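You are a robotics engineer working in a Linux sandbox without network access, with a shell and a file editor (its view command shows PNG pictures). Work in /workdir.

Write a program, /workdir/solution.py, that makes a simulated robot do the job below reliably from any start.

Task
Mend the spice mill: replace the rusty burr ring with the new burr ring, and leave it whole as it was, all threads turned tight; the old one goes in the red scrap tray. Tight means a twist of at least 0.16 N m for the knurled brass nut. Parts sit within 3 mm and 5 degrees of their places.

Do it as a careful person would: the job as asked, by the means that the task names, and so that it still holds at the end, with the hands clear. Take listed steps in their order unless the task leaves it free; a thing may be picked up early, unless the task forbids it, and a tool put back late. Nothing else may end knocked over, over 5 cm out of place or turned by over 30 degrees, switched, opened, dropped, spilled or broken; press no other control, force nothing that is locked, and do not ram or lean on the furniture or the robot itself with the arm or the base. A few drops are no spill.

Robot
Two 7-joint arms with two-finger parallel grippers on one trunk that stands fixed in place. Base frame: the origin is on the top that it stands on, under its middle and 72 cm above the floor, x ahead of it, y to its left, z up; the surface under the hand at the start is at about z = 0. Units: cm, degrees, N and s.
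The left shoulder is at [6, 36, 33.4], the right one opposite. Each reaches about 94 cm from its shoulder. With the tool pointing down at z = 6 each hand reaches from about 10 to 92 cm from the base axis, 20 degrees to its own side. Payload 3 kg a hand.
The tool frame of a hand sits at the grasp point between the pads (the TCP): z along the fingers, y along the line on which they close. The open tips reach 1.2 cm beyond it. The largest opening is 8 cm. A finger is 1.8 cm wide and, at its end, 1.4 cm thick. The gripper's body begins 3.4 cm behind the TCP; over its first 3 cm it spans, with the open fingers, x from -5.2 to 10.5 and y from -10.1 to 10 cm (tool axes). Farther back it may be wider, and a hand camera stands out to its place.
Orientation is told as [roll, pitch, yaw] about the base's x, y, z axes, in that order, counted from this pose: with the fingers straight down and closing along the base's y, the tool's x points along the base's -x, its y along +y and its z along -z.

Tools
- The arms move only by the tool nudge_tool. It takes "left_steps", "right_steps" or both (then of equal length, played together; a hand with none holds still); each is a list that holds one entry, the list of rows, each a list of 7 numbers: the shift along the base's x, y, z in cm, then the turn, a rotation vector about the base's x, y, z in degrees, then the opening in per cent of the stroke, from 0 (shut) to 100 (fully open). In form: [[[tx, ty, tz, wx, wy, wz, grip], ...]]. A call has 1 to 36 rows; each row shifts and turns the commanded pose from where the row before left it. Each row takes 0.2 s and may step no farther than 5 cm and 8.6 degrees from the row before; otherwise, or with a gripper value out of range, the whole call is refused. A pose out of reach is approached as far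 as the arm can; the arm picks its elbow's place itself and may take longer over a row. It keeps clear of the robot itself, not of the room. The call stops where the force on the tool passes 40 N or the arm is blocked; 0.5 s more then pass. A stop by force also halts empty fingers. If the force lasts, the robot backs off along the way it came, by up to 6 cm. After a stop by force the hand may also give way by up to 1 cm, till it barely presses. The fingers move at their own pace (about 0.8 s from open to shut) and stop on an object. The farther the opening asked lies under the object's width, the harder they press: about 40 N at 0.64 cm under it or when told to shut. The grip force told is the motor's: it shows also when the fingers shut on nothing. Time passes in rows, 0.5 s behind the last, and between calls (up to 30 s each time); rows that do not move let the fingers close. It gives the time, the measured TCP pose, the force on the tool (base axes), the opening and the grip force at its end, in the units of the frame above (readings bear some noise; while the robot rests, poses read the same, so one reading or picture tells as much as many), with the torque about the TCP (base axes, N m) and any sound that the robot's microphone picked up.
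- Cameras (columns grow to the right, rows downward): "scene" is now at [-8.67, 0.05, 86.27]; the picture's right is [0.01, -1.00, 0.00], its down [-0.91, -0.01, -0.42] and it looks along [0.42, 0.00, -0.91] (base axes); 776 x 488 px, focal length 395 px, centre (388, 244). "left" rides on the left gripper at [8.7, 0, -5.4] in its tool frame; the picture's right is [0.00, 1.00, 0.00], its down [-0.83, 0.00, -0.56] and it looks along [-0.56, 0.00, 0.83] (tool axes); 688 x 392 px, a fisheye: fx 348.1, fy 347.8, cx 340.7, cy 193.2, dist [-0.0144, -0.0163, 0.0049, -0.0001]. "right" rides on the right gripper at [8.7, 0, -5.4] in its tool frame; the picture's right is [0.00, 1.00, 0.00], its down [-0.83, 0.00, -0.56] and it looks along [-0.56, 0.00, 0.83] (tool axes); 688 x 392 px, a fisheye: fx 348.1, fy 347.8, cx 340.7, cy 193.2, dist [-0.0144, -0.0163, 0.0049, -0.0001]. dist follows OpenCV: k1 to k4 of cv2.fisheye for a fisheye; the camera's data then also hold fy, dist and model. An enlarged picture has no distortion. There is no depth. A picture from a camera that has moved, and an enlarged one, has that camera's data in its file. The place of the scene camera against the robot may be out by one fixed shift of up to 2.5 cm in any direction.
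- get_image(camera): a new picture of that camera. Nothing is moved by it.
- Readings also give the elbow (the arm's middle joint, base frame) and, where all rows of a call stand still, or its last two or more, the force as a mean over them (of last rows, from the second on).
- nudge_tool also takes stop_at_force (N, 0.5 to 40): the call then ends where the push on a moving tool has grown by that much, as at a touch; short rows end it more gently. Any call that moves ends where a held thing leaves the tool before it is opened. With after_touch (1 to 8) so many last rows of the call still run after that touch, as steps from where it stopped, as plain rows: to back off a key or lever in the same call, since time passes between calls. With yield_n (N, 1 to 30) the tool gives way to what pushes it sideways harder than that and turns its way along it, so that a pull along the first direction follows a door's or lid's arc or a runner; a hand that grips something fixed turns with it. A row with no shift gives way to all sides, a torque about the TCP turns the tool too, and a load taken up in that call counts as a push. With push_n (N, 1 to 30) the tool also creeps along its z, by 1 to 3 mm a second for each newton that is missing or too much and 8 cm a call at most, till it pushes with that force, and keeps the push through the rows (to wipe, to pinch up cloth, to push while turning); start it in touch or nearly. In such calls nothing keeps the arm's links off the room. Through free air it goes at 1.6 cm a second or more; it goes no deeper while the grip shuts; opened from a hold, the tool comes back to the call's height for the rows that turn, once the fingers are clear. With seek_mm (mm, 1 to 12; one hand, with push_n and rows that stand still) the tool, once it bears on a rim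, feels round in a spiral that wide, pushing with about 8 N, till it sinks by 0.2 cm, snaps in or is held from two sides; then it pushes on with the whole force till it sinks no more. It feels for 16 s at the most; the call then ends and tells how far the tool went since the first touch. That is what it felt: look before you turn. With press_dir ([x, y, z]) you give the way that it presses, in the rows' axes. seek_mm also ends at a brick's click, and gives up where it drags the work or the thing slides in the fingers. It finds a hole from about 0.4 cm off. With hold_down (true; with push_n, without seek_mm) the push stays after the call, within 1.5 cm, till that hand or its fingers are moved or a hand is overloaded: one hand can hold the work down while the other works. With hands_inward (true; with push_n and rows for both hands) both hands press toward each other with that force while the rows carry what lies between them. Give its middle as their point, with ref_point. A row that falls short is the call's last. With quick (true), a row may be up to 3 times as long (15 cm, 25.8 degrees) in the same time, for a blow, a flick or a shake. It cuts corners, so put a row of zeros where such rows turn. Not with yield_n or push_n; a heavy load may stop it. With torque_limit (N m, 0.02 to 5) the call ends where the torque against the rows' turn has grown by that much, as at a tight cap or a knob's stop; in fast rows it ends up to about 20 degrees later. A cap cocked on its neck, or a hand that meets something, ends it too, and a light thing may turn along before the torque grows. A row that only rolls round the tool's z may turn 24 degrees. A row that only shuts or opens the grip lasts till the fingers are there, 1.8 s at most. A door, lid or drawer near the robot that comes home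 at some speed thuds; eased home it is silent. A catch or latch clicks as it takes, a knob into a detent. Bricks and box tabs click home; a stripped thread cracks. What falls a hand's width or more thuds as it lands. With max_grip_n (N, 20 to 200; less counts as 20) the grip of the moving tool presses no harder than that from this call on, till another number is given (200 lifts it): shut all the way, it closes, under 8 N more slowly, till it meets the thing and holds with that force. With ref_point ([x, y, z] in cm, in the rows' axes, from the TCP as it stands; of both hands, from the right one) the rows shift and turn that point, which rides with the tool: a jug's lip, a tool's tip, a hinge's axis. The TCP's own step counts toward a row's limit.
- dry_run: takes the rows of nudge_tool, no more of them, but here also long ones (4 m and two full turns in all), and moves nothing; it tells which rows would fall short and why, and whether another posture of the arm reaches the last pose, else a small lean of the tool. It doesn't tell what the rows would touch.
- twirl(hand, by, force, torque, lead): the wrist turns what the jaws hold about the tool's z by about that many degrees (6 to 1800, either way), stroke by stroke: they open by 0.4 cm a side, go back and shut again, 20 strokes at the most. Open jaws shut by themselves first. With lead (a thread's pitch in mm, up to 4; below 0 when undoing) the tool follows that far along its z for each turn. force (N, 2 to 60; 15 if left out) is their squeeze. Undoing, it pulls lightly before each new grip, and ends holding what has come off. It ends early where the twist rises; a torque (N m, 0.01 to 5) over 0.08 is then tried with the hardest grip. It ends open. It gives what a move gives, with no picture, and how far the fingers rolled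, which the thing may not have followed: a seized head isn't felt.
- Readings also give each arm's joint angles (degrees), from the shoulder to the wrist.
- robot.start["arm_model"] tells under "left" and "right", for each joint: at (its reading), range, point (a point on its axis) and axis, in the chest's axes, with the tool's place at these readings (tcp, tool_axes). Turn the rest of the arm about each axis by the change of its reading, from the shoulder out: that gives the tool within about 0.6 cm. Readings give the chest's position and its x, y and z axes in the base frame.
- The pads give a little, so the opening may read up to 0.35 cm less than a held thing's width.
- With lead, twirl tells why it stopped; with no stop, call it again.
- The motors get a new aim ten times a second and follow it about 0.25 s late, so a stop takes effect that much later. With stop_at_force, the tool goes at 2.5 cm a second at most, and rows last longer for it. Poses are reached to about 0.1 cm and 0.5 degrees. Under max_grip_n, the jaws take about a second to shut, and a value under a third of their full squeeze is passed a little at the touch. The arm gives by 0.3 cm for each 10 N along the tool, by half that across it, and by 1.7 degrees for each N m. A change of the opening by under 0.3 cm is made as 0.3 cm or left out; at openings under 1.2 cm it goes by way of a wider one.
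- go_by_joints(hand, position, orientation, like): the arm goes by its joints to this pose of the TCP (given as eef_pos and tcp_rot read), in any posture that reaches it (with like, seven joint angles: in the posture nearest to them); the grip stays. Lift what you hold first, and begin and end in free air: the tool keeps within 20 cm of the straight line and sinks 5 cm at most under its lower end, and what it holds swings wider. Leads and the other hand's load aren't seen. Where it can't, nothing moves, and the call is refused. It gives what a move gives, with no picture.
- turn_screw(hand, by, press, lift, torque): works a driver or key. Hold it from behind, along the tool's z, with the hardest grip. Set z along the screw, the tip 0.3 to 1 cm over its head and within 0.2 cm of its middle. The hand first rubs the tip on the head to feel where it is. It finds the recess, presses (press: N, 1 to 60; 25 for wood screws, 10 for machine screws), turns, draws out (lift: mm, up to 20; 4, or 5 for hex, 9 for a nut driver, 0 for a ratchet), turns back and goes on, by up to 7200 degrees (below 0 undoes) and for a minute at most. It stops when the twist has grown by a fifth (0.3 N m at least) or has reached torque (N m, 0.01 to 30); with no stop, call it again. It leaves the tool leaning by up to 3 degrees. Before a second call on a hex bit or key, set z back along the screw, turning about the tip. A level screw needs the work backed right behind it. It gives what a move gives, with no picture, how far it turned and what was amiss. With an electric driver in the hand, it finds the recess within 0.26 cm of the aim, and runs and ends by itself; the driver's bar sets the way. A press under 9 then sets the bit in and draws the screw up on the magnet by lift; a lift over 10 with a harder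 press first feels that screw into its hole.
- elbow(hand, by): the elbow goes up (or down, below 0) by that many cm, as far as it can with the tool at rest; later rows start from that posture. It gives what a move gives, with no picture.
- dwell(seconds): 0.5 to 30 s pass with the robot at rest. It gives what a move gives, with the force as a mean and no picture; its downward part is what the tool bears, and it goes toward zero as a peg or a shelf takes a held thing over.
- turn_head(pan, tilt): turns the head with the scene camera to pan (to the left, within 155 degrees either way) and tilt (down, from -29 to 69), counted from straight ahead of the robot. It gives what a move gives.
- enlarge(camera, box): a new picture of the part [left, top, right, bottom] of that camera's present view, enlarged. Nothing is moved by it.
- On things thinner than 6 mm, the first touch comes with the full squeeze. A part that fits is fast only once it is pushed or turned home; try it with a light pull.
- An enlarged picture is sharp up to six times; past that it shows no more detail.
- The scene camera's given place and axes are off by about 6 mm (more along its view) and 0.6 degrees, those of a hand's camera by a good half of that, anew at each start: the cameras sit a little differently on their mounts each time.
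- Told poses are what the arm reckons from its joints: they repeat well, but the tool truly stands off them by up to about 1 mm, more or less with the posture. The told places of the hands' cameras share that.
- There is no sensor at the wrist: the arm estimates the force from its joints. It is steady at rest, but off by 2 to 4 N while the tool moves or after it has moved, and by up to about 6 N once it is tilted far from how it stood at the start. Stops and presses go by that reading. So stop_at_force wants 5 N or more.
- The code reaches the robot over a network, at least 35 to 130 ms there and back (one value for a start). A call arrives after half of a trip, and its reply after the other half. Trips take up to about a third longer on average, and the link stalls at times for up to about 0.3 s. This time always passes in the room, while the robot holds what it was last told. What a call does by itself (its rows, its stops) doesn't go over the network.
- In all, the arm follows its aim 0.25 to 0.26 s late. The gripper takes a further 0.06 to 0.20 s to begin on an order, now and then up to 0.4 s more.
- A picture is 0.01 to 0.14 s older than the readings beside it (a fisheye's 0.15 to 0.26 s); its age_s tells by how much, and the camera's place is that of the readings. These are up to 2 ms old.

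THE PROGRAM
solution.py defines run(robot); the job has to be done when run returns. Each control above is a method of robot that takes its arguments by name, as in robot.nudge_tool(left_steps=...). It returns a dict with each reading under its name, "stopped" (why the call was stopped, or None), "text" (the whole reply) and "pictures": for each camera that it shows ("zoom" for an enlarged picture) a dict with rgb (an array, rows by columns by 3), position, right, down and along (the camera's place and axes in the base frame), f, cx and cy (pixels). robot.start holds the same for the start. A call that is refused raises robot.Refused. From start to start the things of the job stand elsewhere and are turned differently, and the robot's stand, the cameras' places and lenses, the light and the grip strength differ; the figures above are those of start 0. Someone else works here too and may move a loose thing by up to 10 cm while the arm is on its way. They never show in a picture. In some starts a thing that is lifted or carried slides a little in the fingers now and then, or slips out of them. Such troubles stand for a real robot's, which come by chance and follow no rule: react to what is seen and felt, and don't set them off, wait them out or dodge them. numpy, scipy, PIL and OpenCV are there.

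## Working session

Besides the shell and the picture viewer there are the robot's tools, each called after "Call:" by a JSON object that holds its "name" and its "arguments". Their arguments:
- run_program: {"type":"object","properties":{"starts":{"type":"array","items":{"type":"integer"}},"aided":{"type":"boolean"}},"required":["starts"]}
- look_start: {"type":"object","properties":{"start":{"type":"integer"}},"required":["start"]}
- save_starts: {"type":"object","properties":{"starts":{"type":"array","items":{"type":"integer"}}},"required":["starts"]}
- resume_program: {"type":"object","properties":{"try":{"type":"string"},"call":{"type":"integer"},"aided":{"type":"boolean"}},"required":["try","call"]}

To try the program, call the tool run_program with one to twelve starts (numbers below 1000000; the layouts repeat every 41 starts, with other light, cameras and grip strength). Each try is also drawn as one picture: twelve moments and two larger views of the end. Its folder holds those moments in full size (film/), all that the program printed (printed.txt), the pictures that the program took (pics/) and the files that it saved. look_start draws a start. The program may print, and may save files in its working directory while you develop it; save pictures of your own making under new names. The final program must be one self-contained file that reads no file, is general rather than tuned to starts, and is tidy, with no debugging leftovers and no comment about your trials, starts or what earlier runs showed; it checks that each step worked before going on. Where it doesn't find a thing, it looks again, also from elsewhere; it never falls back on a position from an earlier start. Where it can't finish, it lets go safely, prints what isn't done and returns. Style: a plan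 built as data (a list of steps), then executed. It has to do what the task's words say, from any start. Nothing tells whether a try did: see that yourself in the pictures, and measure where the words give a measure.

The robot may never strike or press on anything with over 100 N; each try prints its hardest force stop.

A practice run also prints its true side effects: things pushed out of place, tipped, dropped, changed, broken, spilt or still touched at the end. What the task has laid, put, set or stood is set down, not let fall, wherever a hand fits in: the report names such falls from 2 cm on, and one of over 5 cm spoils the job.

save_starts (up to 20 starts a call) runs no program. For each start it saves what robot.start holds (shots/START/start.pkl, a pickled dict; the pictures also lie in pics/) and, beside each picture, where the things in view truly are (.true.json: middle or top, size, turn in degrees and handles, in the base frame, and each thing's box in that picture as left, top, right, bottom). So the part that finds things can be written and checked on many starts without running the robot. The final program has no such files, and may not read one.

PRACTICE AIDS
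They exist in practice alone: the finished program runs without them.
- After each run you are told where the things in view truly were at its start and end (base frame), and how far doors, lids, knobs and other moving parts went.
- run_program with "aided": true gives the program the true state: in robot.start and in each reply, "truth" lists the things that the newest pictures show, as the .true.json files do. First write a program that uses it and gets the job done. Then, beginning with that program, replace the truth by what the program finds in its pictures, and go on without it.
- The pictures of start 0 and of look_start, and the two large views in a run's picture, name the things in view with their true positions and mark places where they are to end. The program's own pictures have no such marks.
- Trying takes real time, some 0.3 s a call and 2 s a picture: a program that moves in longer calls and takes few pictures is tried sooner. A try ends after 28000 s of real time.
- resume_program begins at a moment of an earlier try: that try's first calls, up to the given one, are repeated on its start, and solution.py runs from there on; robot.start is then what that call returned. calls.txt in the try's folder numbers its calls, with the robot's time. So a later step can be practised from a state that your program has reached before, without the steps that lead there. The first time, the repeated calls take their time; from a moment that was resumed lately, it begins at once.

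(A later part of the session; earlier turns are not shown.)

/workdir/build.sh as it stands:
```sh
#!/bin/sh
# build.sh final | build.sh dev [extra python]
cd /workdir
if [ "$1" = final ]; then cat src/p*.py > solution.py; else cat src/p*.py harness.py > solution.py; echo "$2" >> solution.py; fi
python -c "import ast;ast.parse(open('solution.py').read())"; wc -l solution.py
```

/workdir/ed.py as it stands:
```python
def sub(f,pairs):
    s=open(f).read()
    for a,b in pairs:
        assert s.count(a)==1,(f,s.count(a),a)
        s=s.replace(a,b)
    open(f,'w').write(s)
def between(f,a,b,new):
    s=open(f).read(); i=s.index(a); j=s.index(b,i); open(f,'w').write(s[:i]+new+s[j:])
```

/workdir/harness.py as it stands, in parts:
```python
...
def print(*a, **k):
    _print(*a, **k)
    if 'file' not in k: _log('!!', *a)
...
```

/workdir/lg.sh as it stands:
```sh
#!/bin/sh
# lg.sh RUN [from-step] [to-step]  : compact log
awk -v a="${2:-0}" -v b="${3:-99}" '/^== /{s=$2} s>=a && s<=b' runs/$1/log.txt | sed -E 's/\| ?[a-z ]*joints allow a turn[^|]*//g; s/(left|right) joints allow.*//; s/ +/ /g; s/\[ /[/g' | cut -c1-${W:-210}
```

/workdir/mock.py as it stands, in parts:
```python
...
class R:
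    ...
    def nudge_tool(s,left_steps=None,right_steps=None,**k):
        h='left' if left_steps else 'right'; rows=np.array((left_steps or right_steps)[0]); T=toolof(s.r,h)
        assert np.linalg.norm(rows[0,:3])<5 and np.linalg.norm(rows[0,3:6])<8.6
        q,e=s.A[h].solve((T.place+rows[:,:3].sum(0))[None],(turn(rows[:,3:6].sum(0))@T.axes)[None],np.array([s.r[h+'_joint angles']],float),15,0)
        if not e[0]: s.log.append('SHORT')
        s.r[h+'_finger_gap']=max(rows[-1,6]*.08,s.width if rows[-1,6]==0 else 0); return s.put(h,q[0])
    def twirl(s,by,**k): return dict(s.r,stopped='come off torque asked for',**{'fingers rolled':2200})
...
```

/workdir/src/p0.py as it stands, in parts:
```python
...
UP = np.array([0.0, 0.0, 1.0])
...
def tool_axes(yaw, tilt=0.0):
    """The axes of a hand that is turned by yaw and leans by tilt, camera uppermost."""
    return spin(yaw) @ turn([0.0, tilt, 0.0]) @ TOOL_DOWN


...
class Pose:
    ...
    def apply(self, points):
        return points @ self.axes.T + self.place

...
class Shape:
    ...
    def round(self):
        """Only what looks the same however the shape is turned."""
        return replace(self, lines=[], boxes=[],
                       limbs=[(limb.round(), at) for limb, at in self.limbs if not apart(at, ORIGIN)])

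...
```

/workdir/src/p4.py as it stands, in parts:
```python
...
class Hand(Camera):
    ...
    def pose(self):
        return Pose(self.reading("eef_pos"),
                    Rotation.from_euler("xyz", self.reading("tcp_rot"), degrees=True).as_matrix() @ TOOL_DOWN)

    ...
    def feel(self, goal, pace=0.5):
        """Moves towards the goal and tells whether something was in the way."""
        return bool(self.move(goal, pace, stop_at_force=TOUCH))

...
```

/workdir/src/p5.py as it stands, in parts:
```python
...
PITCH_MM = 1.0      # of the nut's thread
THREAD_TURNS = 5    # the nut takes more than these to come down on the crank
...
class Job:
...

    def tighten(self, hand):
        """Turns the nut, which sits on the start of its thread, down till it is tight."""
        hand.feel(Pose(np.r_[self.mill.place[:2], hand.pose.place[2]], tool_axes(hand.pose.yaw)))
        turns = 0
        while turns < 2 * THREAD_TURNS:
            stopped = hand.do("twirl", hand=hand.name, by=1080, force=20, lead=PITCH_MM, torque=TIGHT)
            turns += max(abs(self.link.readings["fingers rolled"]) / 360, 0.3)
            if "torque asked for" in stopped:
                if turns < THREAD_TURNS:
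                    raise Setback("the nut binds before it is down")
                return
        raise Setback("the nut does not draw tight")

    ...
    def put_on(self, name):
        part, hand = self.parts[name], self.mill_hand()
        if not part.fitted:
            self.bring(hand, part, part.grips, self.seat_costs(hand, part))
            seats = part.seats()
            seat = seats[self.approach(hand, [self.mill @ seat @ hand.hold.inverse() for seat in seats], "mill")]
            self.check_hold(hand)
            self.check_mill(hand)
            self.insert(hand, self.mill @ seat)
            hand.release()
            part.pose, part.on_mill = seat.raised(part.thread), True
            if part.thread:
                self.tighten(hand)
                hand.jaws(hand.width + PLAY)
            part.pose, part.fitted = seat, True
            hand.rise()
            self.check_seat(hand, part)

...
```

```bash
cd /workdir; W=330 ./lg.sh 026_start153 10 99 | grep -v 'enlarge\|get_image\|dwell\|match\|evid' | tail -26; echo; W=330 ./lg.sh 024_start191 10 99 | grep -v 'enlarge\|get_image\|dwell\|match' | tail -16;  W=330 ./lg.sh 022_start153 10 99 | grep twirl | tail -1;
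```

```text
 locate (21.78 -23.80 0.00|1.1^0.0) r3 -> (21.80 -23.73 0.02|1.1^0.0) q 0.59
> insert left (21.78 -23.80 16.20|1.1^0.0)
 #558 t1196 nudge l {'stop_at_force': 7.0} [22.06, -23.82, 20.11] [0.1, -0.4, -178.8] F [-0.4, 0.8, -0.1] gap 2.55 
> check_hold left
 fit (21.90 -23.86 18.63|1.2^0.4) -> (21.91 -23.86 18.65|1.2^0.4)
 fit (21.91 -23.86 18.65|1.2^0.4) -> (21.90 -23.86 18.65|1.2^0.5)
 hold: tcp in part (0.13 0.03 1.49|180.0^0.0) tilt -0.0
 #561 t1198 nudge l {'stop_at_force': 7.0} [21.87, -23.72, 19.15] [0.0, 0.2, -179.2] F [1.2, 0.2, -0.4] gap 2.55 
 #562 t1200 nudge l {'stop_at_force': 7.0} [21.73, -23.8, 18.2] [0.0, 0.1, -179.1] F [0.2, 0.5, 1.7] gap 2.55 stopped in row 8 (left hand): the force on the tool changed by as much as was asked; the commanded pose now lies on the row's line, as far along as the tool got
 #563 t1201 nudge l [21.87, -23.77, 18.2] [0.0, 0.1, -179.1] F [0.5, 0.3, 0.1] gap 4.55 
> tighten left
 #564 t1202 nudge l {'stop_at_force': 7.0} [21.73, -23.81, 18.21] [0.0, 0.1, -179.1] F [0.5, 0.6, 0.0] gap 4.55 
keys ['stopped', 'text', 'time', 'chest position', 'chest axes', 'head pan, tilt', 'fingers rolled', 'strokes', 'truth', 'pictures']
 #565 t1262 twirl l {'by': 1080} [21.75, -23.77, 17.89] [-0.3, -0.3, 60.6] F [0.6, 0.9, 0.1] gap 4.06 fingers rolled: 660.0 | strokes: 7
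 #566 t1323 twirl l {'by': 1080} [21.73, -23.79, 17.6] [-0.5, 0.1, 59.9] F [0.8, 0.5, 0.4] gap 4.06 fingers rolled: 900.0 | strokes: 6
 #567 t1381 twirl l {'by': 1080} [21.8, -23.76, 17.47] [0.2, 0.8, -162.6] F [0.2, 0.4, 0.2] gap 3.99 fingers rolled: 635.0 | strokes: 6 | stopped: the twist at the wrist rose to the torque asked for
 #568 t1382 nudge l [21.81, -23.76, 17.46] [0.2, 0.8, -162.6] F [0.0, 0.5, 0.2] gap 4.48 
 #569 t1384 nudge l [21.84, -23.73, 27.74] [0.2, 0.8, -162.6] F [-0.4, 0.6, 0.8] gap 4.48 
> check_seat left nut
 locate (21.78 -23.80 16.20|1.1^0.0) r0.5 -> (21.71 -23.79 16.06|1.1^0.0) q 0.90
== 11 take the hands away calls 571
 truth green spi [21.8, -23.8, 8.6] 2.0; new burr [21.8, -23.8, 10.1] -178.0; brass hop [21.8, -23.7, 11.7] 136.0; steel cra [25.5, -24.0, 16.7] -4.0; knurled b [21.8, -23.8, 17.1] -3.0; rusty bur [61.5, -42.6, 1.5] -96.0; scrap [61.2, -42.7, 0.4] -78.0; leaflet [52.5, 4.6, 13.3] -52.0; red scrap [61.2, -42.7, 1.3] -78.0;
 #572 t1387 go_by l [36.51, -4.06, 50.32] [-2.0, 16.7, -93.7] F [0.1, 0.4, 0.5] gap 4.48 q [30 0 26 91 -9 103 -38] d3 
 #573 t1389 go_by l [25.97, 22.66, 72.19] [-0.1, 21.5, -34.0] F [1.9, 0.5, 0.6] gap 4.48 q [32 -20 1 76 0 146 -1] d2 
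 truth green spi [21.8, -23.8, 8.6] 2.0; new burr [21.8, -23.8, 10.1] -178.0; brass hop [21.8, -23.7, 11.7] 136.0; steel cra [25.5, -24.0, 16.7] -4.0; knurled b [21.8, -23.8, 17.1] -3.0; rusty bur [61.5, -42.6, 1.5] -96.0; scrap [61.2, -42.7, 0.4] -78.0; leaflet [52.5, 4.6, 13.3] -52.0; red scrap [61.2, -42.7, 1.3] -78.0;
!! done 1388.6

 #282 t587 nudge l [23.09, -21.82, 18.19] [-0.1, 0.0, -14.8] F [0.9, -0.9, 2.4] gap 4.51 
> tighten left
 #283 t588 nudge l {'stop_at_force': 7.0} [23.14, -21.8, 18.2] [0.2, -0.3, -14.9] F [0.8, -1.8, 1.7] gap 4.51 
 #284 t652 twirl l {'by': 1080} [23.21, -21.84, 18.03] [-0.8, 0.1, 164.5] F [0.2, 0.0, 3.5] gap 4.23 fingers rolled: 1080.0 | strokes: 7
 #285 t715 twirl l {'by': 1080} [23.21, -21.84, 17.87] [-0.7, -1.1, 63.7] F [1.2, 0.9, 1.2] gap 4.16 fingers rolled: 1000.0 | strokes: 7
 #286 t739 twirl l {'by': 1080} [23.14, -21.87, 17.89] [0.0, 1.7, -164.8] F [1.1, 0.5, 2.5] gap 4.0 fingers rolled: 101.0 | strokes: 3 | stopped: the twist at the wrist rose to the torque asked for
 #287 t740 nudge l [23.14, -21.87, 17.89] [0.0, 1.7, -164.8] F [1.0, 0.4, 2.5] gap 4.51 
 #288 t742 nudge l [23.16, -21.81, 27.69] [0.0, 1.7, -164.8] F [1.9, 2.6, 1.2] gap 4.51 
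> check_seat left nut
 locate (23.21 -21.83 16.20|-134.8^0.0) r0.5 -> (23.18 -21.82 16.19|-134.8^0.0) q 0.84
== 11 take the hands away calls 290
 truth green spi [23.2, -21.8, 8.6] -135.0; new burr [23.2, -21.8, 10.1] -135.0; brass hop [23.2, -21.8, 11.7] -135.0; steel cra [20.6, -24.4, 16.7] -136.0; knurled b [23.2, -21.8, 17.1] -139.0; rusty bur [28.5, -42.1, 1.5] -60.0; scrap [29.0, -42.0, 0.4] -64.0; leaflet [55.9, -19.3, 13.3] -90.0; red scrap [29.0, -42.0, 1.3] -64
 #291 t746 go_by l [37.15, -4.04, 57.65] [0.0, -5.2, -52.0] F [0.5, 0.6, 0.4] gap 4.51 q [50 -10 2 95 0 90 0] d3 
 #292 t748 go_by l [12.81, 12.95, 72.23] [0.1, 21.8, -73.5] F [1.3, -0.4, 1.7] gap 4.51 q [70 -20 2 75 0 147 -1] d3 
 truth green spi [23.2, -21.8, 8.6] -135.0; new burr [23.2, -21.8, 10.1] -135.0; brass hop [23.2, -21.8, 11.7] -135.0; steel cra [20.6, -24.4, 16.7] -136.0; knurled b [23.2, -21.8, 17.1] -139.0; rusty bur [28.5, -42.1, 1.5] -60.0; scrap [29.0, -42.0, 0.4] -64.0; leaflet [55.9, -19.3, 13.3] -90.0; red scrap [29.0, -42.0, 1.3] -64
!! done 747.9
 #280 t794 twirl l {'by': 1080} [21.72, -23.77, 17.57] [0.1, 0.5, -165.4] F [0.4, 0.5, 0.4] gap 4.03 fingers rolled: 275.0 | strokes: 4 | stopped: the twist at the wrist rose to the torque asked for
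```

```bash
cd /workdir; cat > solution.py <<'E'
import numpy as np
def run(robot):
    def show(tag):
        r=robot.get_image(camera='left'); t={x['name']:x for x in r['truth']}
        print(tag, r['left_eef_pos'], [(n[:7],t[n]['centre'],t[n]['yaw'],t[n]['tilt']) for n in ('green spice mill','steel crank','knurled brass nut') if n in t])
        r=robot.get_image(camera='right'); t={x['name']:x for x in r['truth']}
        print('   ', [(n[:7],t[n]['centre'],t[n]['yaw'],t[n]['tilt']) for n in ('green spice mill','steel crank','knurled brass nut') if n in t])
    for by in (1080,1080,300,150,150,150,150):
        r=robot.twirl(hand='left',by=by,force=20,lead=1.0,torque=0.26); print(r['fingers rolled'],r['stopped']); show('')
        if r['stopped']: break
E
sed -n 562,566p runs/026_start153/calls.txt | cut -c1-100
```

```text
562 1200.1 s nudge_tool
563 1201.2 s nudge_tool
564 1202.0 s nudge_tool
565 1261.7 s twirl
566 1323.1 s twirl
```

Call:
{"name": "resume_program", "arguments": {"try": "026_start153", "call": 564, "aided": true}}

```text
start 153: the program crashed; ended at 1262 s after 2 calls; force stops 0; side effects: none; picture: runs/027_start153/film.png
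truly, at the start (base frame, cm): green spice mill middle [21.8, -23.8, 8.6], turned 2.0 degrees; new burr ring middle [40.8, -12.9, 1.1], turned 98.0 degrees; brass hopper middle [21.8, -23.8, 11.7], turned 2.0 degrees; steel crank middle [25.5, -23.7, 16.7], turned 2.0 degrees; knurled brass nut middle [21.8, -23.8, 17.1], turned 2.0 degrees; rusty burr ring middle [21.8, -23.8, 10.1], turned 2.0 degrees; scrap top [61.1, -42.7, 0.4], turned -78.0 degrees; leaflet middle [52.5, 4.6, 13.3], turned -52.0 degrees
truly, at the end (base frame, cm): green spice mill middle [21.8, -23.8, 8.6], turned 2.0 degrees; new burr ring middle [21.8, -23.8, 10.1], turned -178.0 degrees; brass hopper middle [21.8, -23.7, 11.7], turned 136.0 degrees; steel crank middle [25.6, -23.7, 16.4], turned 2.0 degrees; knurled brass nut middle [21.8, -23.8, 17.6], turned 83.0 degrees; rusty burr ring middle [61.5, -42.6, 1.5], turned -96.0 degrees; scrap top [61.2, -42.7, 0.4], turned -78.0 degrees; leaflet middle [52.5, 4.6, 13.3], turned -52.0 degrees
660.0 None
Traceback (most recent call last):
  File "solution.py", line 9, in run
    r=robot.twirl(hand='left',by=by,force=20,lead=1.0,torque=0.26); print(r['fingers rolled'],r['stopped']); show('')
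                                                                                                             ~~~~^^^^
  File "solution.py", line 5, in show
    print(tag, r['left_eef_pos'], [(n[:7],t[n]['centre'],t[n]['yaw'],t[n]['tilt']) for n in ('green spice mill','steel crank','knurled brass nut') if n in t])
               ~^^^^^^^^^^^^^^^^
KeyError: 'left_eef_pos'
```

```bash
cd /workdir; cat > solution.py <<'E'
import numpy as np
def run(robot):
    def show(tag):
        for cam in ('left','right'):
            r=robot.get_image(camera=cam); t={x['name']:x for x in r.get('truth') or []}
            print('   ', [(n[:7],t[n]['centre'],t[n]['yaw'],t[n]['tilt']) for n in ('green spice mill','steel crank','knurled brass nut') if n in t])
    for by in (1080,1080,300,150,150,150,150):
        r=robot.twirl(hand='left',by=by,force=20,lead=1.0,torque=0.26); print(r['fingers rolled'],r['stopped'],r['left_eef_pos']); show('')
        if r['stopped']: break
E
```

```text
(no output)
```

Call:
{"name": "resume_program", "arguments": {"try": "026_start153", "call": 564, "aided": true}}

```text
start 153: the program ran to its end; ended at 1403 s after 18 calls; force stops 0; side effects: none; picture: runs/028_start153/film.png
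truly, at the start (base frame, cm): green spice mill middle [21.8, -23.8, 8.6], turned 2.0 degrees; new burr ring middle [40.8, -12.9, 1.1], turned 98.0 degrees; brass hopper middle [21.8, -23.8, 11.7], turned 2.0 degrees; steel crank middle [25.5, -23.7, 16.7], turned 2.0 degrees; knurled brass nut middle [21.8, -23.8, 17.1], turned 2.0 degrees; rusty burr ring middle [21.8, -23.8, 10.1], turned 2.0 degrees; scrap top [61.1, -42.7, 0.4], turned -78.0 degrees; leaflet middle [52.5, 4.6, 13.3], turned -52.0 degrees
truly, at the end (base frame, cm): green spice mill middle [21.8, -23.8, 8.6], turned 2.0 degrees; new burr ring middle [21.8, -23.8, 10.1], turned -178.0 degrees; brass hopper middle [21.8, -23.7, 11.7], turned 136.0 degrees; steel crank middle [25.5, -23.8, 16.7], turned 0.0 degrees; knurled brass nut middle [21.8, -23.8, 17.1], turned -1.0 degrees; rusty burr ring middle [61.5, -42.6, 1.5], turned -96.0 degrees; scrap top [61.2, -42.7, 0.4], turned -78.0 degrees; leaflet middle [52.5, 4.6, 13.3], turned -52.0 degrees
660.0 None [21.77, -23.76, 17.88]
    [('green s', [21.8, -23.8, 8.6], 2.0, 0), ('steel c', [25.6, -23.7, 16.4], 2.0, 5), ('knurled', [21.8, -23.8, 17.6], 83.0, 0)]
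    [('green s', [21.8, -23.8, 8.6], 2.0, 0), ('steel c', [25.6, -23.7, 16.4], 2.0, 5), ('knurled', [21.8, -23.8, 17.6], 83.0, 0)]
900.0 None [21.74, -23.87, 17.59]
    [('green s', [21.8, -23.8, 8.6], 2.0, 0), ('steel c', [25.6, -23.7, 16.4], 2.0, 5), ('knurled', [21.8, -23.8, 17.3], -98.0, 0)]
    [('green s', [21.8, -23.8, 8.6], 2.0, 0), ('steel c', [25.6, -23.7, 16.4], 2.0, 5), ('knurled', [21.8, -23.8, 17.3], -98.0, 0)]
300.0 None [21.72, -23.75, 17.49]
    [('green s', [21.8, -23.8, 8.6], 2.0, 0), ('steel c', [25.5, -23.7, 16.5], 1.0, 3), ('knurled', [21.8, -23.8, 17.2], -38.0, 0)]
    [('green s', [21.8, -23.8, 8.6], 2.0, 0), ('steel c', [25.5, -23.7, 16.5], 1.0, 3), ('knurled', [21.8, -23.8, 17.2], -38.0, 0)]
150.0 None [21.74, -23.77, 17.44]
    [('green s', [21.8, -23.8, 8.6], 2.0, 0), ('steel c', [25.5, -23.7, 16.6], 1.0, 2), ('knurled', [21.8, -23.8, 17.2], 172.0, 0)]
    [('green s', [21.8, -23.8, 8.6], 2.0, 0), ('steel c', [25.5, -23.7, 16.6], 1.0, 2), ('knurled', [21.8, -23.8, 17.2], 172.0, 0)]
150.0 None [21.74, -23.76, 17.36]
    [('green s', [21.8, -23.8, 8.6], 2.0, 0), ('steel c', [25.5, -23.7, 16.7], 1.0, 0), ('knurled', [21.8, -23.8, 17.1], 23.0, 0)]
    [('green s', [21.8, -23.8, 8.6], 2.0, 0), ('steel c', [25.5, -23.7, 16.7], 1.0, 0), ('knurled', [21.8, -23.8, 17.1], 23.0, 0)]
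12.0 the twist at the wrist rose to the torque asked for [21.7, -23.78, 17.3]
    [('green s', [21.8, -23.8, 8.6], 2.0, 0), ('steel c', [25.5, -23.8, 16.7], 0.0, 0), ('knurled', [21.8, -23.8, 17.1], -1.0, 0)]
    [('green s', [21.8, -23.8, 8.6], 2.0, 0), ('steel c', [25.5, -23.8, 16.7], 0.0, 0), ('knurled', [21.8, -23.8, 17.1], -1.0, 0)]
```

```bash
cd /workdir; cat runs/028_start153/calls.txt | sed -n '565,572p'; cat > solution.py <<'E'
import numpy as np
def run(robot):
    def show(tag):
        for cam in ('left',):
            r=robot.get_image(camera=cam); t={x['name']:x for x in r.get('truth') or []}
            print('   ', [(n[:7],t[n]['centre'],t[n]['yaw'],t[n]['tilt']) for n in ('green spice mill','steel crank','knurled brass nut') if n in t])
    print(robot.start.get('left_eef_pos'))
    r=robot.twirl(hand='left',by=1080,force=20,lead=1.0,torque=0.26); print(r['fingers rolled'],r['stopped'],r['left_eef_pos'],r['text'][-600:]); show('')
E
```

```text
565 1261.7 s twirl
566 1261.8 s get_image
567 1261.9 s get_image
568 1322.2 s twirl
569 1322.2 s get_image
570 1322.3 s get_image
571 1350.4 s twirl
572 1350.4 s get_image
```

Call:
{"name": "resume_program", "arguments": {"try": "028_start153", "call": 568, "aided": true}}

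```text
start 153: the program ran to its end; ended at 1381 s after 2 calls; force stops 0; side effects: none; picture: runs/029_start153/film.png
truly, at the start (base frame, cm): green spice mill middle [21.8, -23.8, 8.6], turned 2.0 degrees; new burr ring middle [40.8, -12.9, 1.1], turned 98.0 degrees; brass hopper middle [21.8, -23.8, 11.7], turned 2.0 degrees; steel crank middle [25.5, -23.7, 16.7], turned 2.0 degrees; knurled brass nut middle [21.8, -23.8, 17.1], turned 2.0 degrees; rusty burr ring middle [21.8, -23.8, 10.1], turned 2.0 degrees; scrap top [61.1, -42.7, 0.4], turned -78.0 degrees; leaflet middle [52.5, 4.6, 13.3], turned -52.0 degrees
truly, at the end (base frame, cm): green spice mill middle [21.8, -23.8, 8.6], turned 1.0 degrees; new burr ring middle [21.8, -23.8, 10.1], turned -179.0 degrees; brass hopper middle [21.8, -23.7, 11.7], turned 136.0 degrees; steel crank middle [25.5, -24.1, 16.7], turned -5.0 degrees; knurled brass nut middle [21.8, -23.8, 17.1], turned -1.0 degrees; rusty burr ring middle [61.5, -42.6, 1.5], turned -96.0 degrees; scrap top [61.2, -42.7, 0.4], turned -78.0 degrees; leaflet middle [52.5, 4.6, 13.3], turned -52.0 degrees
[21.76, -23.86, 17.58]
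634.0 the twist at the wrist rose to the torque asked for [21.78, -23.77, 17.41] .7, -26.4, 49.2, -69.6]
left_elbow: [19.39, 18.91, 57.8]
right_eef_pos: [29.69, -40.12, 72.22]
right_tcp_rot: [0.1, 21.9, -9.8]
right_contact_force: [0.2, -0.6, 1.5]
right_mean force: [0.2, -0.57, 1.48]
right_moment: [0.0, -0.15, 0.05]
right_finger_gap: 4.51
right_grasp_force: 0.2
right_joint angles: [-9.5, -20.1, -0.3, 75.0, 0.1, 146.9, 0.1]
right_elbow: [2.89, -35.49, 65.9]
chest position: [0.0, 0.0, 33.39]
chest axes: [[1.0, 0.0, 0.0], [0.0, 1.0, 0.0], [0.0, 0.0, 1.0]]
head pan, tilt: [-30.3, 58.8]
fingers rolled: 634.0
strokes: 6
stopped: the twist at the wrist rose to the torque asked for
    [('green s', [21.8, -23.8, 8.6], 1.0, 0), ('steel c', [25.5, -24.1, 16.7], -5.0, 0), ('knurled', [21.8, -23.8, 17.1], -1.0, 0)]
```

```bash
cd /workdir; cat > solution.py <<'E'
import numpy as np
def run(robot):
    def show(tag):
        for cam in ('left',):
            r=robot.get_image(camera=cam); t={x['name']:x for x in r.get('truth') or []}
            print('   ', [(n[:7],t[n]['centre'],t[n]['yaw'],t[n]['tilt']) for n in ('green spice mill','steel crank','knurled brass nut') if n in t])
    r=robot.nudge_tool(left_steps=[[[0,0,0.4,0,0,0,50.]]]); print(r['left_eef_pos'])
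    r=robot.twirl(hand='left',by=1080,force=20,lead=1.0,torque=0.26); print(r['fingers rolled'],r['stopped'],r['left_eef_pos']); show('')
E
```

```text
(no output)
```

Call:
{"name": "resume_program", "arguments": {"try": "028_start153", "call": 568, "aided": true}}

```text
start 153: the program ran to its end; ended at 1381 s after 3 calls; force stops 0; side effects: none; picture: runs/030_start153/film.png
truly, at the start (base frame, cm): green spice mill middle [21.8, -23.8, 8.6], turned 2.0 degrees; new burr ring middle [40.8, -12.9, 1.1], turned 98.0 degrees; brass hopper middle [21.8, -23.8, 11.7], turned 2.0 degrees; steel crank middle [25.5, -23.7, 16.7], turned 2.0 degrees; knurled brass nut middle [21.8, -23.8, 17.1], turned 2.0 degrees; rusty burr ring middle [21.8, -23.8, 10.1], turned 2.0 degrees; scrap top [61.1, -42.7, 0.4], turned -78.0 degrees; leaflet middle [52.5, 4.6, 13.3], turned -52.0 degrees
truly, at the end (base frame, cm): green spice mill middle [21.7, -23.8, 8.6], turned 2.0 degrees; new burr ring middle [21.7, -23.8, 10.1], turned -178.0 degrees; brass hopper middle [21.7, -23.7, 11.7], turned 137.0 degrees; steel crank middle [25.4, -23.6, 16.7], turned 2.0 degrees; knurled brass nut middle [21.7, -23.8, 17.1], turned -3.0 degrees; rusty burr ring middle [61.5, -42.6, 1.5], turned -96.0 degrees; scrap top [61.2, -42.7, 0.4], turned -78.0 degrees; leaflet middle [52.5, 4.6, 13.3], turned -52.0 degrees
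[21.74, -23.84, 18.01]
634.0 the twist at the wrist rose to the torque asked for [21.68, -23.77, 17.82]
    [('green s', [21.7, -23.8, 8.6], 2.0, 0), ('steel c', [25.4, -23.6, 16.7], 2.0, 0), ('knurled', [21.7, -23.8, 17.1], -3.0, 0)]
```

```bash
cd /workdir; python - <<'E'
from ed import *
sub('src/p5.py',[('''    def tighten(self, hand):
        """Turns the nut, which sits on the start of its thread, down till it is tight."""
        hand.feel(Pose(np.r_[self.mill.place[:2], hand.pose.place[2]], tool_axes(hand.pose.yaw)))
        turns = 0
        while turns < 2 * THREAD_TURNS:
''','''    def tighten(self, hand, nut):
        """Turns the nut, which sits on the start of its thread, down till it is tight."""
        turns = 0
        while turns < 2 * THREAD_TURNS:
            # The fingertips stay well above the crank, which they would drag round.
            height = nut.level + max(nut.thread - turns * PITCH_MM / 10, 0) + 1.6
            hand.feel(Pose(self.mill.apply(UP * height), tool_axes(hand.pose.yaw)))
'''),('self.tighten(hand)','self.tighten(hand, part)')])
E
./build.sh dev
```

```text
1823 solution.py
```

Call:
{"name": "run_program", "arguments": {"starts": [101,102,103,104,105,106,108,111,113,114,115,116], "aided": true}}

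```text
start 101: the program ran to its end; ended at 829 s after 305 calls; force stops 0; side effects: none; picture: runs/031_start101/film.png
truly, at the start (base frame, cm): green spice mill middle [36.7, -33.2, 8.6], turned -62.0 degrees; new burr ring middle [23.8, -40.1, 1.1], turned -178.0 degrees; brass hopper middle [36.7, -33.2, 11.7], turned -62.0 degrees; steel crank middle [38.4, -36.5, 16.7], turned -62.0 degrees; knurled brass nut middle [36.7, -33.2, 17.1], turned -62.0 degrees; rusty burr ring middle [36.7, -33.2, 10.1], turned -62.0 degrees; scrap top [24.3, -61.2, 0.4], turned -68.0 degrees; leaflet middle [59.5, -17.4, 13.3], turned -83.0 degrees
truly, at the end (base frame, cm): green spice mill middle [36.7, -33.2, 8.6], turned -62.0 degrees; new burr ring middle [36.6, -33.2, 10.1], turned -62.0 degrees; brass hopper middle [36.6, -33.2, 11.7], turned -61.0 degrees; steel crank middle [38.5, -36.4, 16.7], turned -62.0 degrees; knurled brass nut middle [36.7, -33.2, 17.1], turned -118.0 degrees; rusty burr ring middle [24.0, -61.0, 1.5], turned 112.0 degrees; scrap top [24.3, -61.2, 0.4], turned -68.0 degrees
done 829.4

start 102: the program ran to its end; ended at 745 s after 253 calls; force stops 0; side effects: none; picture: runs/031_start102/film.png
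truly, at the start (base frame, cm): green spice mill middle [18.2, 16.6, 8.6], turned -103.0 degrees; new burr ring middle [24.7, -9.0, 1.1], turned -40.0 degrees; brass hopper middle [18.2, 16.6, 11.7], turned -103.0 degrees; steel crank middle [17.3, 13.0, 16.7], turned -103.0 degrees; knurled brass nut middle [18.2, 16.6, 17.1], turned -103.0 degrees; rusty burr ring middle [18.2, 16.6, 10.1], turned -103.0 degrees; scrap top [33.7, -24.1, 0.4], turned -71.0 degrees; leaflet middle [56.0, 1.2, 13.3], turned -84.0 degrees
truly, at the end (base frame, cm): green spice mill middle [18.1, 16.6, 8.6], turned -102.0 degrees; new burr ring middle [18.2, 16.6, 10.1], turned -102.0 degrees; brass hopper middle [18.2, 16.6, 11.7], turned -101.0 degrees; steel crank middle [17.4, 13.0, 16.7], turned -102.0 degrees; knurled brass nut middle [18.1, 16.6, 17.1], turned 47.0 degrees; rusty burr ring middle [33.5, -24.5, 1.5], turned -56.0 degrees; scrap top [33.7, -24.1, 0.4], turned -71.0 degrees
done 744.5

start 103: the program ran to its end; ended at 692 s after 251 calls; force stops 0; side effects: none; picture: runs/031_start103/film.png
truly, at the start (base frame, cm): green spice mill middle [35.3, -11.1, 8.6], turned -22.0 degrees; new burr ring middle [20.3, -25.5, 1.1], turned 85.0 degrees; brass hopper middle [35.3, -11.1, 11.7], turned -22.0 degrees; steel crank middle [38.7, -12.4, 16.7], turned -22.0 degrees; knurled brass nut middle [35.3, -11.1, 17.1], turned -22.0 degrees; rusty burr ring middle [35.3, -11.1, 10.1], turned -22.0 degrees; scrap top [50.8, -34.5, 0.4], turned 57.0 degrees; leaflet middle [56.7, 2.9, 13.3], turned -42.0 degrees; red scrap tray middle [50.8, -34.5, 1.3], turned 57.0 degrees
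truly, at the end (base frame, cm): green spice mill middle [35.3, -11.1, 8.6], turned -22.0 degrees; new burr ring middle [35.3, -11.1, 10.1], turned -21.0 degrees; brass hopper middle [35.2, -11.1, 11.7], turned -21.0 degrees; steel crank middle [38.7, -12.4, 16.7], turned -22.0 degrees; knurled brass nut middle [35.3, -11.1, 17.1], turned -41.0 degrees; rusty burr ring middle [51.1, -34.1, 1.5], turned -125.0 degrees; scrap top [50.8, -34.6, 0.4], turned 57.0 degrees
done 692.3

start 104: the program ran to its end; ended at 817 s after 308 calls; force stops 0; side effects: none; picture: runs/031_start104/film.png
truly, at the start (base frame, cm): green spice mill middle [26.7, -13.1, 8.6], turned -126.0 degrees; new burr ring middle [34.9, -36.5, 1.1], turned -104.0 degrees; brass hopper middle [26.7, -13.1, 11.7], turned -126.0 degrees; steel crank middle [24.4, -16.1, 16.7], turned -126.0 degrees; knurled brass nut middle [26.7, -13.1, 17.1], turned -126.0 degrees; scrap top [28.6, -65.4, 0.4], turned -76.0 degrees; leaflet middle [52.8, -17.9, 13.3], turned -98.0 degrees; red scrap tray middle [28.6, -65.4, 1.3], turned -76.0 degrees
truly, at the end (base frame, cm): green spice mill middle [26.7, -13.1, 8.6], turned -127.0 degrees; new burr ring middle [26.7, -13.0, 10.1], turned 53.0 degrees; brass hopper middle [26.6, -13.0, 11.7], turned -126.0 degrees; steel crank middle [24.4, -16.0, 16.7], turned -127.0 degrees; knurled brass nut middle [26.7, -13.1, 17.1], turned -156.0 degrees; rusty burr ring middle [28.5, -65.0, 1.5], turned 32.0 degrees; scrap top [28.7, -65.4, 0.4], turned -76.0 degrees
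done 816.6

start 105: the program ran to its end; ended at 950 s after 334 calls; force stops 0; side effects: none; picture: runs/031_start105/film.png
truly, at the start (base frame, cm): green spice mill middle [31.2, -13.8, 8.6], turned -49.0 degrees; new burr ring middle [29.7, -33.9, 1.1], turned 61.0 degrees; brass hopper middle [31.2, -13.8, 11.7], turned -49.0 degrees; steel crank middle [33.6, -16.6, 16.7], turned -49.0 degrees; knurled brass nut middle [31.2, -13.8, 17.1], turned -49.0 degrees; rusty burr ring middle [31.2, -13.8, 10.1], turned -49.0 degrees; scrap top [42.8, -30.9, 0.4], turned -133.0 degrees; leaflet middle [50.9, 2.4, 13.3], turned -30.0 degrees; red scrap tray middle [42.8, -30.9, 1.3], turned -133.0 degrees
truly, at the end (base frame, cm): green spice mill middle [31.2, -13.8, 8.6], turned -49.0 degrees; new burr ring middle [31.2, -13.8, 10.1], turned -49.0 degrees; brass hopper middle [31.2, -13.8, 11.7], turned -49.0 degrees; steel crank middle [33.6, -16.6, 16.7], turned -49.0 degrees; knurled brass nut middle [31.2, -13.8, 17.1], turned -98.0 degrees; rusty burr ring middle [43.0, -30.5, 1.5], turned -116.0 degrees; scrap top [42.8, -30.9, 0.4], turned -133.0 degrees
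put the new ring in the mill: the new ring has slipped out of the fingers
put the new ring in the mill: the jaws have not closed on the new ring
put the crank back: the crank has slipped out of the fingers
done 949.9

start 106: the program ran to its end; ended at 709 s after 327 calls; force stops 0; side effects: none; picture: runs/031_start106/film.png
truly, at the start (base frame, cm): green spice mill middle [16.9, -5.2, 8.6], turned -32.0 degrees; new burr ring middle [31.8, -18.5, 1.1], turned 102.0 degrees; brass hopper middle [16.9, -5.2, 11.7], turned -32.0 degrees; steel crank middle [20.0, -7.1, 16.7], turned -32.0 degrees; knurled brass nut middle [16.9, -5.2, 17.1], turned -32.0 degrees; scrap top [48.5, -32.1, 0.4], turned -29.0 degrees; leaflet middle [56.2, -2.3, 13.3], turned -56.0 degrees; red scrap tray middle [48.5, -32.1, 1.3], turned -29.0 degrees
truly, at the end (base frame, cm): green spice mill middle [16.9, -5.1, 8.6], turned -28.0 degrees; brass hopper middle [16.9, -5.2, 11.7], turned -33.0 degrees; steel crank middle [20.2, -7.0, 16.4], turned -28.0 degrees; knurled brass nut middle [27.9, 3.5, 1.0], turned 167.0 degrees; rusty burr ring middle [49.0, -32.0, 1.5], turned -136.0 degrees; scrap top [48.5, -32.2, 0.4], turned -29.0 degrees
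take off the crank: the crank does not come to rest where it should
put the crank back: the crank does not go home
put the crank back: the crank does not go home
put the crank back: the crank does not go home
screw the nut on tight: the nut has slipped out of the fingers
screw the nut on tight: the left hand cannot get at the nut
screw the nut on tight: the left hand cannot get at the nut
screw the nut on tight: the left hand cannot get at the nut
screw the nut on tight: the left hand cannot get at the nut
screw the nut on tight: the left hand cannot get at the nut
screw the nut on tight: the left hand cannot get at the nut
screw the nut on tight: the left hand cannot get at the nut
NOT DONE at screw the nut on tight
Not done: screw the nut on tight; take the hands away

start 108: the program ran to its end; ended at 868 s after 318 calls; force stops 0; side effects: none; picture: runs/031_start108/film.png
truly, at the start (base frame, cm): green spice mill middle [35.6, -18.0, 8.6], turned -40.0 degrees; new burr ring middle [22.4, -11.3, 1.1], turned 42.0 degrees; brass hopper middle [35.6, -18.0, 11.7], turned -40.0 degrees; steel crank middle [38.4, -20.4, 16.7], turned -40.0 degrees; knurled brass nut middle [35.6, -18.0, 17.1], turned -40.0 degrees; rusty burr ring middle [35.6, -18.0, 10.1], turned -40.0 degrees; scrap top [48.1, -35.3, 0.4], turned 86.0 degrees; leaflet middle [48.7, -1.6, 13.3], turned -52.0 degrees; red scrap tray middle [48.1, -35.3, 1.3], turned 86.0 degrees
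truly, at the end (base frame, cm): green spice mill middle [35.6, -18.0, 8.6], turned -40.0 degrees; new burr ring middle [35.6, -18.0, 10.1], turned 139.0 degrees; brass hopper middle [35.6, -17.9, 11.7], turned -39.0 degrees; steel crank middle [38.4, -20.4, 16.7], turned -41.0 degrees; knurled brass nut middle [35.6, -18.0, 17.1], turned -135.0 degrees; rusty burr ring middle [48.0, -35.4, 1.5], turned -75.0 degrees; scrap top [48.1, -35.3, 0.4], turned 86.0 degrees
put the rusty ring in the scrap tray: the left hand cannot get at the tray
put the rusty ring in the scrap tray: the rusty ring has slipped out of the fingers
done 867.9

start 111: the program ran to its end; ended at 736 s after 280 calls; force stops 0; side effects: none; picture: runs/031_start111/film.png
truly, at the start (base frame, cm): green spice mill middle [33.3, -24.0, 8.6], turned -97.0 degrees; new burr ring middle [15.0, -21.0, 1.1], turned 126.0 degrees; brass hopper middle [33.3, -24.0, 11.7], turned -97.0 degrees; steel crank middle [32.8, -27.7, 16.7], turned -97.0 degrees; knurled brass nut middle [33.3, -24.0, 17.1], turned -97.0 degrees; rusty burr ring middle [33.3, -24.0, 10.1], turned -97.0 degrees; scrap top [39.9, -44.6, 0.4], turned 52.0 degrees; red scrap tray middle [39.9, -44.6, 1.3], turned 52.0 degrees; leaflet middle [62.7, -23.0, 13.3], turned -96.0 degrees
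truly, at the end (base frame, cm): green spice mill middle [33.3, -24.0, 8.6], turned -97.0 degrees; new burr ring middle [33.2, -24.0, 10.1], turned 82.0 degrees; brass hopper middle [33.3, -23.9, 11.7], turned -98.0 degrees; steel crank middle [32.8, -27.6, 16.7], turned -98.0 degrees; knurled brass nut middle [33.3, -24.0, 17.1], turned 51.0 degrees; rusty burr ring middle [39.4, -44.5, 1.5], turned -25.0 degrees; scrap top [39.9, -44.6, 0.4], turned 52.0 degrees
done 736.5

start 113: the program ran to its end; ended at 1044 s after 339 calls; force stops 0; side effects: none; picture: runs/031_start113/film.png
truly, at the start (base frame, cm): green spice mill middle [34.5, -15.3, 8.6], turned -61.0 degrees; new burr ring middle [37.7, -35.3, 1.1], turned -60.0 degrees; brass hopper middle [34.5, -15.3, 11.7], turned -61.0 degrees; steel crank middle [36.4, -18.5, 16.7], turned -61.0 degrees; knurled brass nut middle [34.5, -15.3, 17.1], turned -61.0 degrees; rusty burr ring middle [34.5, -15.3, 10.1], turned -61.0 degrees; scrap top [43.0, -48.0, 0.4], turned -7.0 degrees; leaflet middle [57.8, 0.4, 13.3], turned -44.0 degrees; red scrap tray middle [43.0, -48.0, 1.3], turned -7.0 degrees
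truly, at the end (base frame, cm): green spice mill middle [34.6, -15.3, 8.6], turned -61.0 degrees; new burr ring middle [34.6, -15.3, 10.1], turned 119.0 degrees; brass hopper middle [34.6, -15.3, 11.7], turned -60.0 degrees; steel crank middle [36.3, -18.5, 16.7], turned -62.0 degrees; knurled brass nut middle [34.6, -15.3, 17.1], turned 98.0 degrees; rusty burr ring middle [43.0, -48.0, 1.5], turned -55.0 degrees; scrap top [43.0, -48.0, 0.4], turned -7.0 degrees
unscrew the nut: the nut has slid in the fingers
take off the crank: the crank has slipped out of the fingers
put the new ring in the mill: the jaws have not closed on the new ring
done 1043.6

start 114: the program ran to its end; ended at 954 s after 297 calls; force stops 0; side effects: none; picture: runs/031_start114/film.png
truly, at the start (base frame, cm): green spice mill middle [42.3, -24.3, 8.6], turned -38.0 degrees; new burr ring middle [31.1, -17.1, 1.1], turned -82.0 degrees; brass hopper middle [42.3, -24.3, 11.7], turned -38.0 degrees; steel crank middle [45.2, -26.6, 16.7], turned -38.0 degrees; knurled brass nut middle [42.3, -24.3, 17.1], turned -38.0 degrees; rusty burr ring middle [42.3, -24.3, 10.1], turned -38.0 degrees; scrap top [54.4, -55.0, 0.4], turned -26.0 degrees; leaflet middle [63.3, -8.9, 13.3], turned -57.0 degrees; red scrap tray middle [54.4, -55.0, 1.3], turned -26.0 degrees
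truly, at the end (base frame, cm): green spice mill middle [42.2, -24.4, 8.6], turned -22.0 degrees; new burr ring middle [42.2, -24.4, 10.1], turned -24.0 degrees; brass hopper middle [42.3, -24.4, 11.7], turned -27.0 degrees; steel crank middle [45.6, -25.8, 16.7], turned -23.0 degrees; knurled brass nut middle [42.2, -24.4, 17.1], turned 31.0 degrees; rusty burr ring middle [54.1, -55.0, 1.5], turned 172.0 degrees; scrap top [54.4, -55.0, 0.4], turned -26.0 degrees
take off the crank: the mill has been moved
done 954.3

start 115: the program ran to its end; ended at 802 s after 308 calls; force stops 0; side effects: none; picture: runs/031_start115/film.png
truly, at the start (base frame, cm): green spice mill middle [26.1, -16.0, 8.6], turned -119.0 degrees; new burr ring middle [25.8, -30.3, 1.1], turned -21.0 degrees; brass hopper middle [26.1, -16.0, 11.7], turned -119.0 degrees; steel crank middle [24.3, -19.2, 16.7], turned -119.0 degrees; knurled brass nut middle [26.1, -16.0, 17.1], turned -119.0 degrees; rusty burr ring middle [26.1, -16.0, 10.1], turned -119.0 degrees; scrap top [21.7, -57.3, 0.4], turned -69.0 degrees; leaflet middle [54.8, -13.8, 13.3], turned -106.0 degrees; red scrap tray middle [21.7, -57.3, 1.3], turned -69.0 degrees
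truly, at the end (base frame, cm): green spice mill middle [26.1, -15.9, 8.6], turned -118.0 degrees; new burr ring middle [26.0, -15.9, 10.1], turned -118.0 degrees; brass hopper middle [26.0, -15.9, 11.7], turned -118.0 degrees; steel crank middle [24.3, -19.2, 16.7], turned -119.0 degrees; knurled brass nut middle [26.1, -15.9, 17.1], turned 29.0 degrees; rusty burr ring middle [21.4, -57.0, 1.5], turned -130.0 degrees; scrap top [21.6, -57.2, 0.4], turned -68.0 degrees
take off the crank: the crank has slid in the fingers
done 801.6

start 116: the program ran to its end; ended at 839 s after 306 calls; force stops 0; side effects: none; picture: runs/031_start116/film.png
truly, at the start (base frame, cm): green spice mill middle [20.6, -9.8, 8.6], turned -3.0 degrees; new burr ring middle [31.4, -20.4, 1.1], turned 71.0 degrees; brass hopper middle [20.7, -9.8, 11.7], turned -3.0 degrees; steel crank middle [24.4, -10.0, 16.7], turned -3.0 degrees; knurled brass nut middle [20.6, -9.8, 17.1], turned -3.0 degrees; rusty burr ring middle [20.7, -9.8, 10.1], turned -3.0 degrees; scrap top [41.8, -45.8, 0.4], turned -144.0 degrees; leaflet middle [56.2, 0.9, 13.3], turned -36.0 degrees; red scrap tray middle [41.8, -45.8, 1.3], turned -144.0 degrees
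truly, at the end (base frame, cm): green spice mill middle [20.7, -9.8, 8.6], turned -3.0 degrees; new burr ring middle [20.6, -9.8, 10.1], turned -4.0 degrees; brass hopper middle [20.7, -9.8, 11.7], turned -3.0 degrees; steel crank middle [24.3, -10.0, 16.7], turned -4.0 degrees; knurled brass nut middle [20.7, -9.8, 17.1], turned 141.0 degrees; rusty burr ring middle [41.0, -45.6, 1.5], turned -10.0 degrees; scrap top [41.8, -45.8, 0.4], turned -144.0 degrees
take off the crank: the crank has slid in the fingers
Trying another posture: the left arm was stopped: it falls short
Trying another posture: the arm has no clear way
put the new ring in the mill: the new ring has slipped out of the fingers
done 839.1
```

```bash
cd /workdir; W=250 ./lg.sh 031_start106 2 4 | grep -v 'enlarge\|get_image\|dwell\|match\|evid' | cut -c1-250 | tail -62
```

```text
 #50 t254 twirl l {'by': -1080} [16.84, -5.17, 18.63] [0.0, -0.2, 28.3] F [-0.3, -0.3, -1.3] gap 2.56 fingers rolled: -540.0 | strokes: 4 | stopped: it has come off its thread and is still held
 #51 t256 nudge l [16.84, -5.17, 18.6] [0.0, -0.2, 28.3] F [-0.4, -0.2, -1.2] gap 2.55 
 #52 t258 nudge l [16.82, -5.18, 27.66] [0.1, -0.2, 28.3] F [0.4, -0.2, -1.8] gap 2.55 
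> check_hold left
 fit (16.83 -5.19 26.27|-121.7^0.2) -> (17.03 -5.09 26.22|-121.7^0.2)
 fit (17.03 -5.09 26.22|-121.7^0.2) -> (17.02 -5.11 26.23|-121.7^0.3)
 hold: tcp in part (0.18 -0.12 1.45|150.0^0.0) tilt -0.0
> park left
 #55 t261 go_by l [27.82, 3.99, 17.42] [-0.1, -0.2, 0.3] F [-1.3, 0.5, -1.7] gap 2.53 q [47 -11 10 158 3 32 54] d2 
 #56 t262 go_by l [27.72, 3.97, 11.42] [0.0, -0.1, -0.2] F [-0.3, 0.5, -0.6] gap 2.53 q [45 0 10 159 0 21 56] d4 
> check_hold left
 fit (27.95 3.97 10.00|-150.2^0.1) -> (27.93 3.94 9.84|-150.2^0.1)
 fit (27.93 3.94 9.84|-150.2^0.1) -> (27.99 3.97 9.79|-150.2^1.0)
 hold: tcp in part (0.15 -0.13 1.61|150.0^0.0) tilt -0.0
> set_down left (28.00 4.00 0.00|-150.0^0.0)
 #59 t268 nudge l {'stop_at_force': 7.0} [27.79, 4.04, 2.65] [0.0, -0.1, 0.3] F [0.4, 0.7, -0.6] gap 2.53 
 #60 t270 nudge l {'stop_at_force': 7.0} [27.82, 4.01, 1.52] [0.0, 0.0, -0.2] F [0.2, 0.7, 2.3] gap 2.53 stopped in row 7 (left hand): the force on the tool changed by as much as was asked; the commanded pose now lies on the row's line, as far along 
 #61 t271 nudge l [27.82, 4.01, 1.52] [0.0, 0.0, -0.2] F [0.3, 0.3, 0.6] gap 4.54 
 #62 t273 nudge l [27.74, 4.06, 11.38] [0.0, 0.0, -0.2] F [-1.2, -0.6, -1.6] gap 4.54 
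 locate (28.00 4.00 0.00|-150.0^0.0) r3 -> (27.89 3.11 -0.05|-150.0^0.0) q 0.73
== 4 take off the crank calls 64
 truth green spi [16.9, -5.2, 8.6] -32.0; new burr [31.8, -18.5, 1.1] 102.0; brass hop [16.9, -5.2, 11.7] -32.0; steel cra [20.1, -7.2, 16.4] -32.0^5; knurled b [27.8, 3.1, 1.0] -158.0; scrap [48.5, -32.1, 0.4] -29.0; leaflet [56.2, -2.3, 13.3] -56.0
> pick left crank 
 #65 t275 nudge l [27.75, 4.05, 11.37] [0.0, 0.0, -0.2] F [-1.2, -0.8, -1.4] gap 4.54 
 #66 t276 go_by l [27.77, 4.11, 17.38] [-0.1, 0.0, -0.2] F [-0.5, 1.3, -1.8] gap 4.54 q [47 -11 9 158 3 32 53] d1 
 #67 t278 go_by l [16.91, -5.18, 26.17] [-0.1, -0.1, -32.0] F [-0.4, -0.1, -0.9] gap 4.54 q [86 -16 -10 147 -4 49 46] d2 
 locate (16.89 -5.18 0.00|-32.0^0.0) r3 -> (16.88 -5.17 0.03|-32.2^0.0) q 0.66
 #70 t284 nudge l {'stop_at_force': 7.0} [16.92, -5.18, 17.05] [0.0, 0.0, -31.9] F [-1.1, 0.8, -0.2] gap 4.54 
 fit (16.89 -5.18 14.80|-32.0^0.0) -> (16.99 -5.29 14.73|-31.3^0.0)
 #73 t286 nudge l {'stop_at_force': 7.0} [16.86, -5.14, 16.26] [0.0, 0.0, -32.4] F [-1.8, -0.4, 0.3] gap 4.54 
 #74 t288 nudge l [16.86, -5.14, 16.26] [0.0, 0.0, -32.4] F [-1.9, -0.4, 0.5] gap 2.5 
 #75 t290 nudge l [16.86, -5.19, 26.21] [0.0, 0.1, -32.4] F [0.9, 0.4, -1.6] gap 2.5 
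> check_hold left
 fit (16.85 -5.19 24.78|-32.4^0.1) -> (17.08 -5.35 24.58|-31.3^0.1)
 fit (17.08 -5.35 24.58|-31.3^0.1) -> (16.93 -5.25 24.68|-31.9^5.5)
 hold: tcp in part (-0.25 0.01 1.49|-0.5^5.4) tilt -5.4
> park left
 REFUSED go_by_joints was refused: it found no way there; nothing moved [19. -25.8 11.5] [70. 30. 8. 113. -5. 32. -10.]
 #78 t293 nudge l [18.24, -10.85, 24.27] [1.4, -2.4, -46.7] F [0.2, 1.6, -0.6] gap 2.5 
 #79 t294 nudge l [18.96, -16.26, 20.95] [2.0, -3.3, -61.8] F [0.2, 1.0, -0.8] gap 2.5 
 #80 t296 nudge l [19.15, -21.4, 16.63] [1.7, -3.8, -76.6] F [-0.8, 1.1, -1.6] gap 2.5 
 #81 t297 nudge l [19.01, -25.64, 11.66] [0.4, -5.3, -90.4] F [-0.5, 0.2, -2.0] gap 2.5 
> check_hold left
 fit (19.00 -25.87 10.19|-89.8^0.4) -> (19.00 -25.88 10.18|-90.0^0.4)
 fit (19.00 -25.88 10.18|-90.0^0.4) -> (19.01 -25.86 10.19|-90.0^1.0)
 hold: tcp in part (-0.26 0.01 1.50|-0.4^5.4) tilt -5.4
> set_down left (19.00 -26.00 0.00|-90.0^0.0)
 #84 t299 nudge l {'stop_at_force': 7.0} [19.0, -25.62, 11.67] [0.4, -5.3, -90.3] F [-0.5, 0.0, -2.1] gap 2.5 left hand out of reach, approached as far as the arm can: row 1 (row 1: the arm would meet the robot's body; short by 0.5 cm and 0.0 degrees
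 #85 t307 nudge l {'stop_at_force': 7.0} [19.01, -25.62, 11.67] [0.4, -5.3, -90.3] F [-0.6, 0.0, -2.2] gap 2.5 
!! take off the crank: the crank does not come to rest where it should
> park left
 #86 t308 go_by l [21.93, -25.77, 11.57] [0.0, -5.4, -90.4] F [-0.9, 0.3, -2.3] gap 2.5 q [69 30 7 112 -4 33 -13] d2 
> check_hold left
 fit (21.93 -26.01 10.02|-90.0^0.1) -> (21.93 -26.01 10.02|-90.1^0.1)
 fit (21.93 -26.01 10.02|-90.1^0.1) -> (21.94 -25.98 10.03|-90.0^0.8)
 hold: tcp in part (-0.26 0.01 1.50|-0.3^5.4) tilt -5.4
> set_down left (22.00 -26.00 0.00|-90.0^0.0)
 #89 t314 nudge l {'stop_at_force': 7.0} [22.05, -25.75, 2.57] [0.0, -5.4, -90.4] F [-0.3, 0.6, -0.5] gap 2.5 
 #90 t316 nudge l {'stop_at_force': 7.0} [21.96, -25.72, 1.47] [0.0, -5.4, -90.4] F [0.0, 0.4, -0.6] gap 2.5 
 #91 t317 nudge l [21.96, -25.73, 1.47] [0.1, -5.4, -90.4] F [0.1, 0.3, 0.5] gap 4.41 
 #92 t319 nudge l [21.94, -25.7, 11.54] [0.0, -5.4, -90.3] F [-0.8, 1.3, -2.2] gap 4.41 
 locate (22.00 -26.00 0.00|-90.0^0.0) r3 -> (21.96 -25.96 -0.18|-90.2^0.0) q 0.68
```

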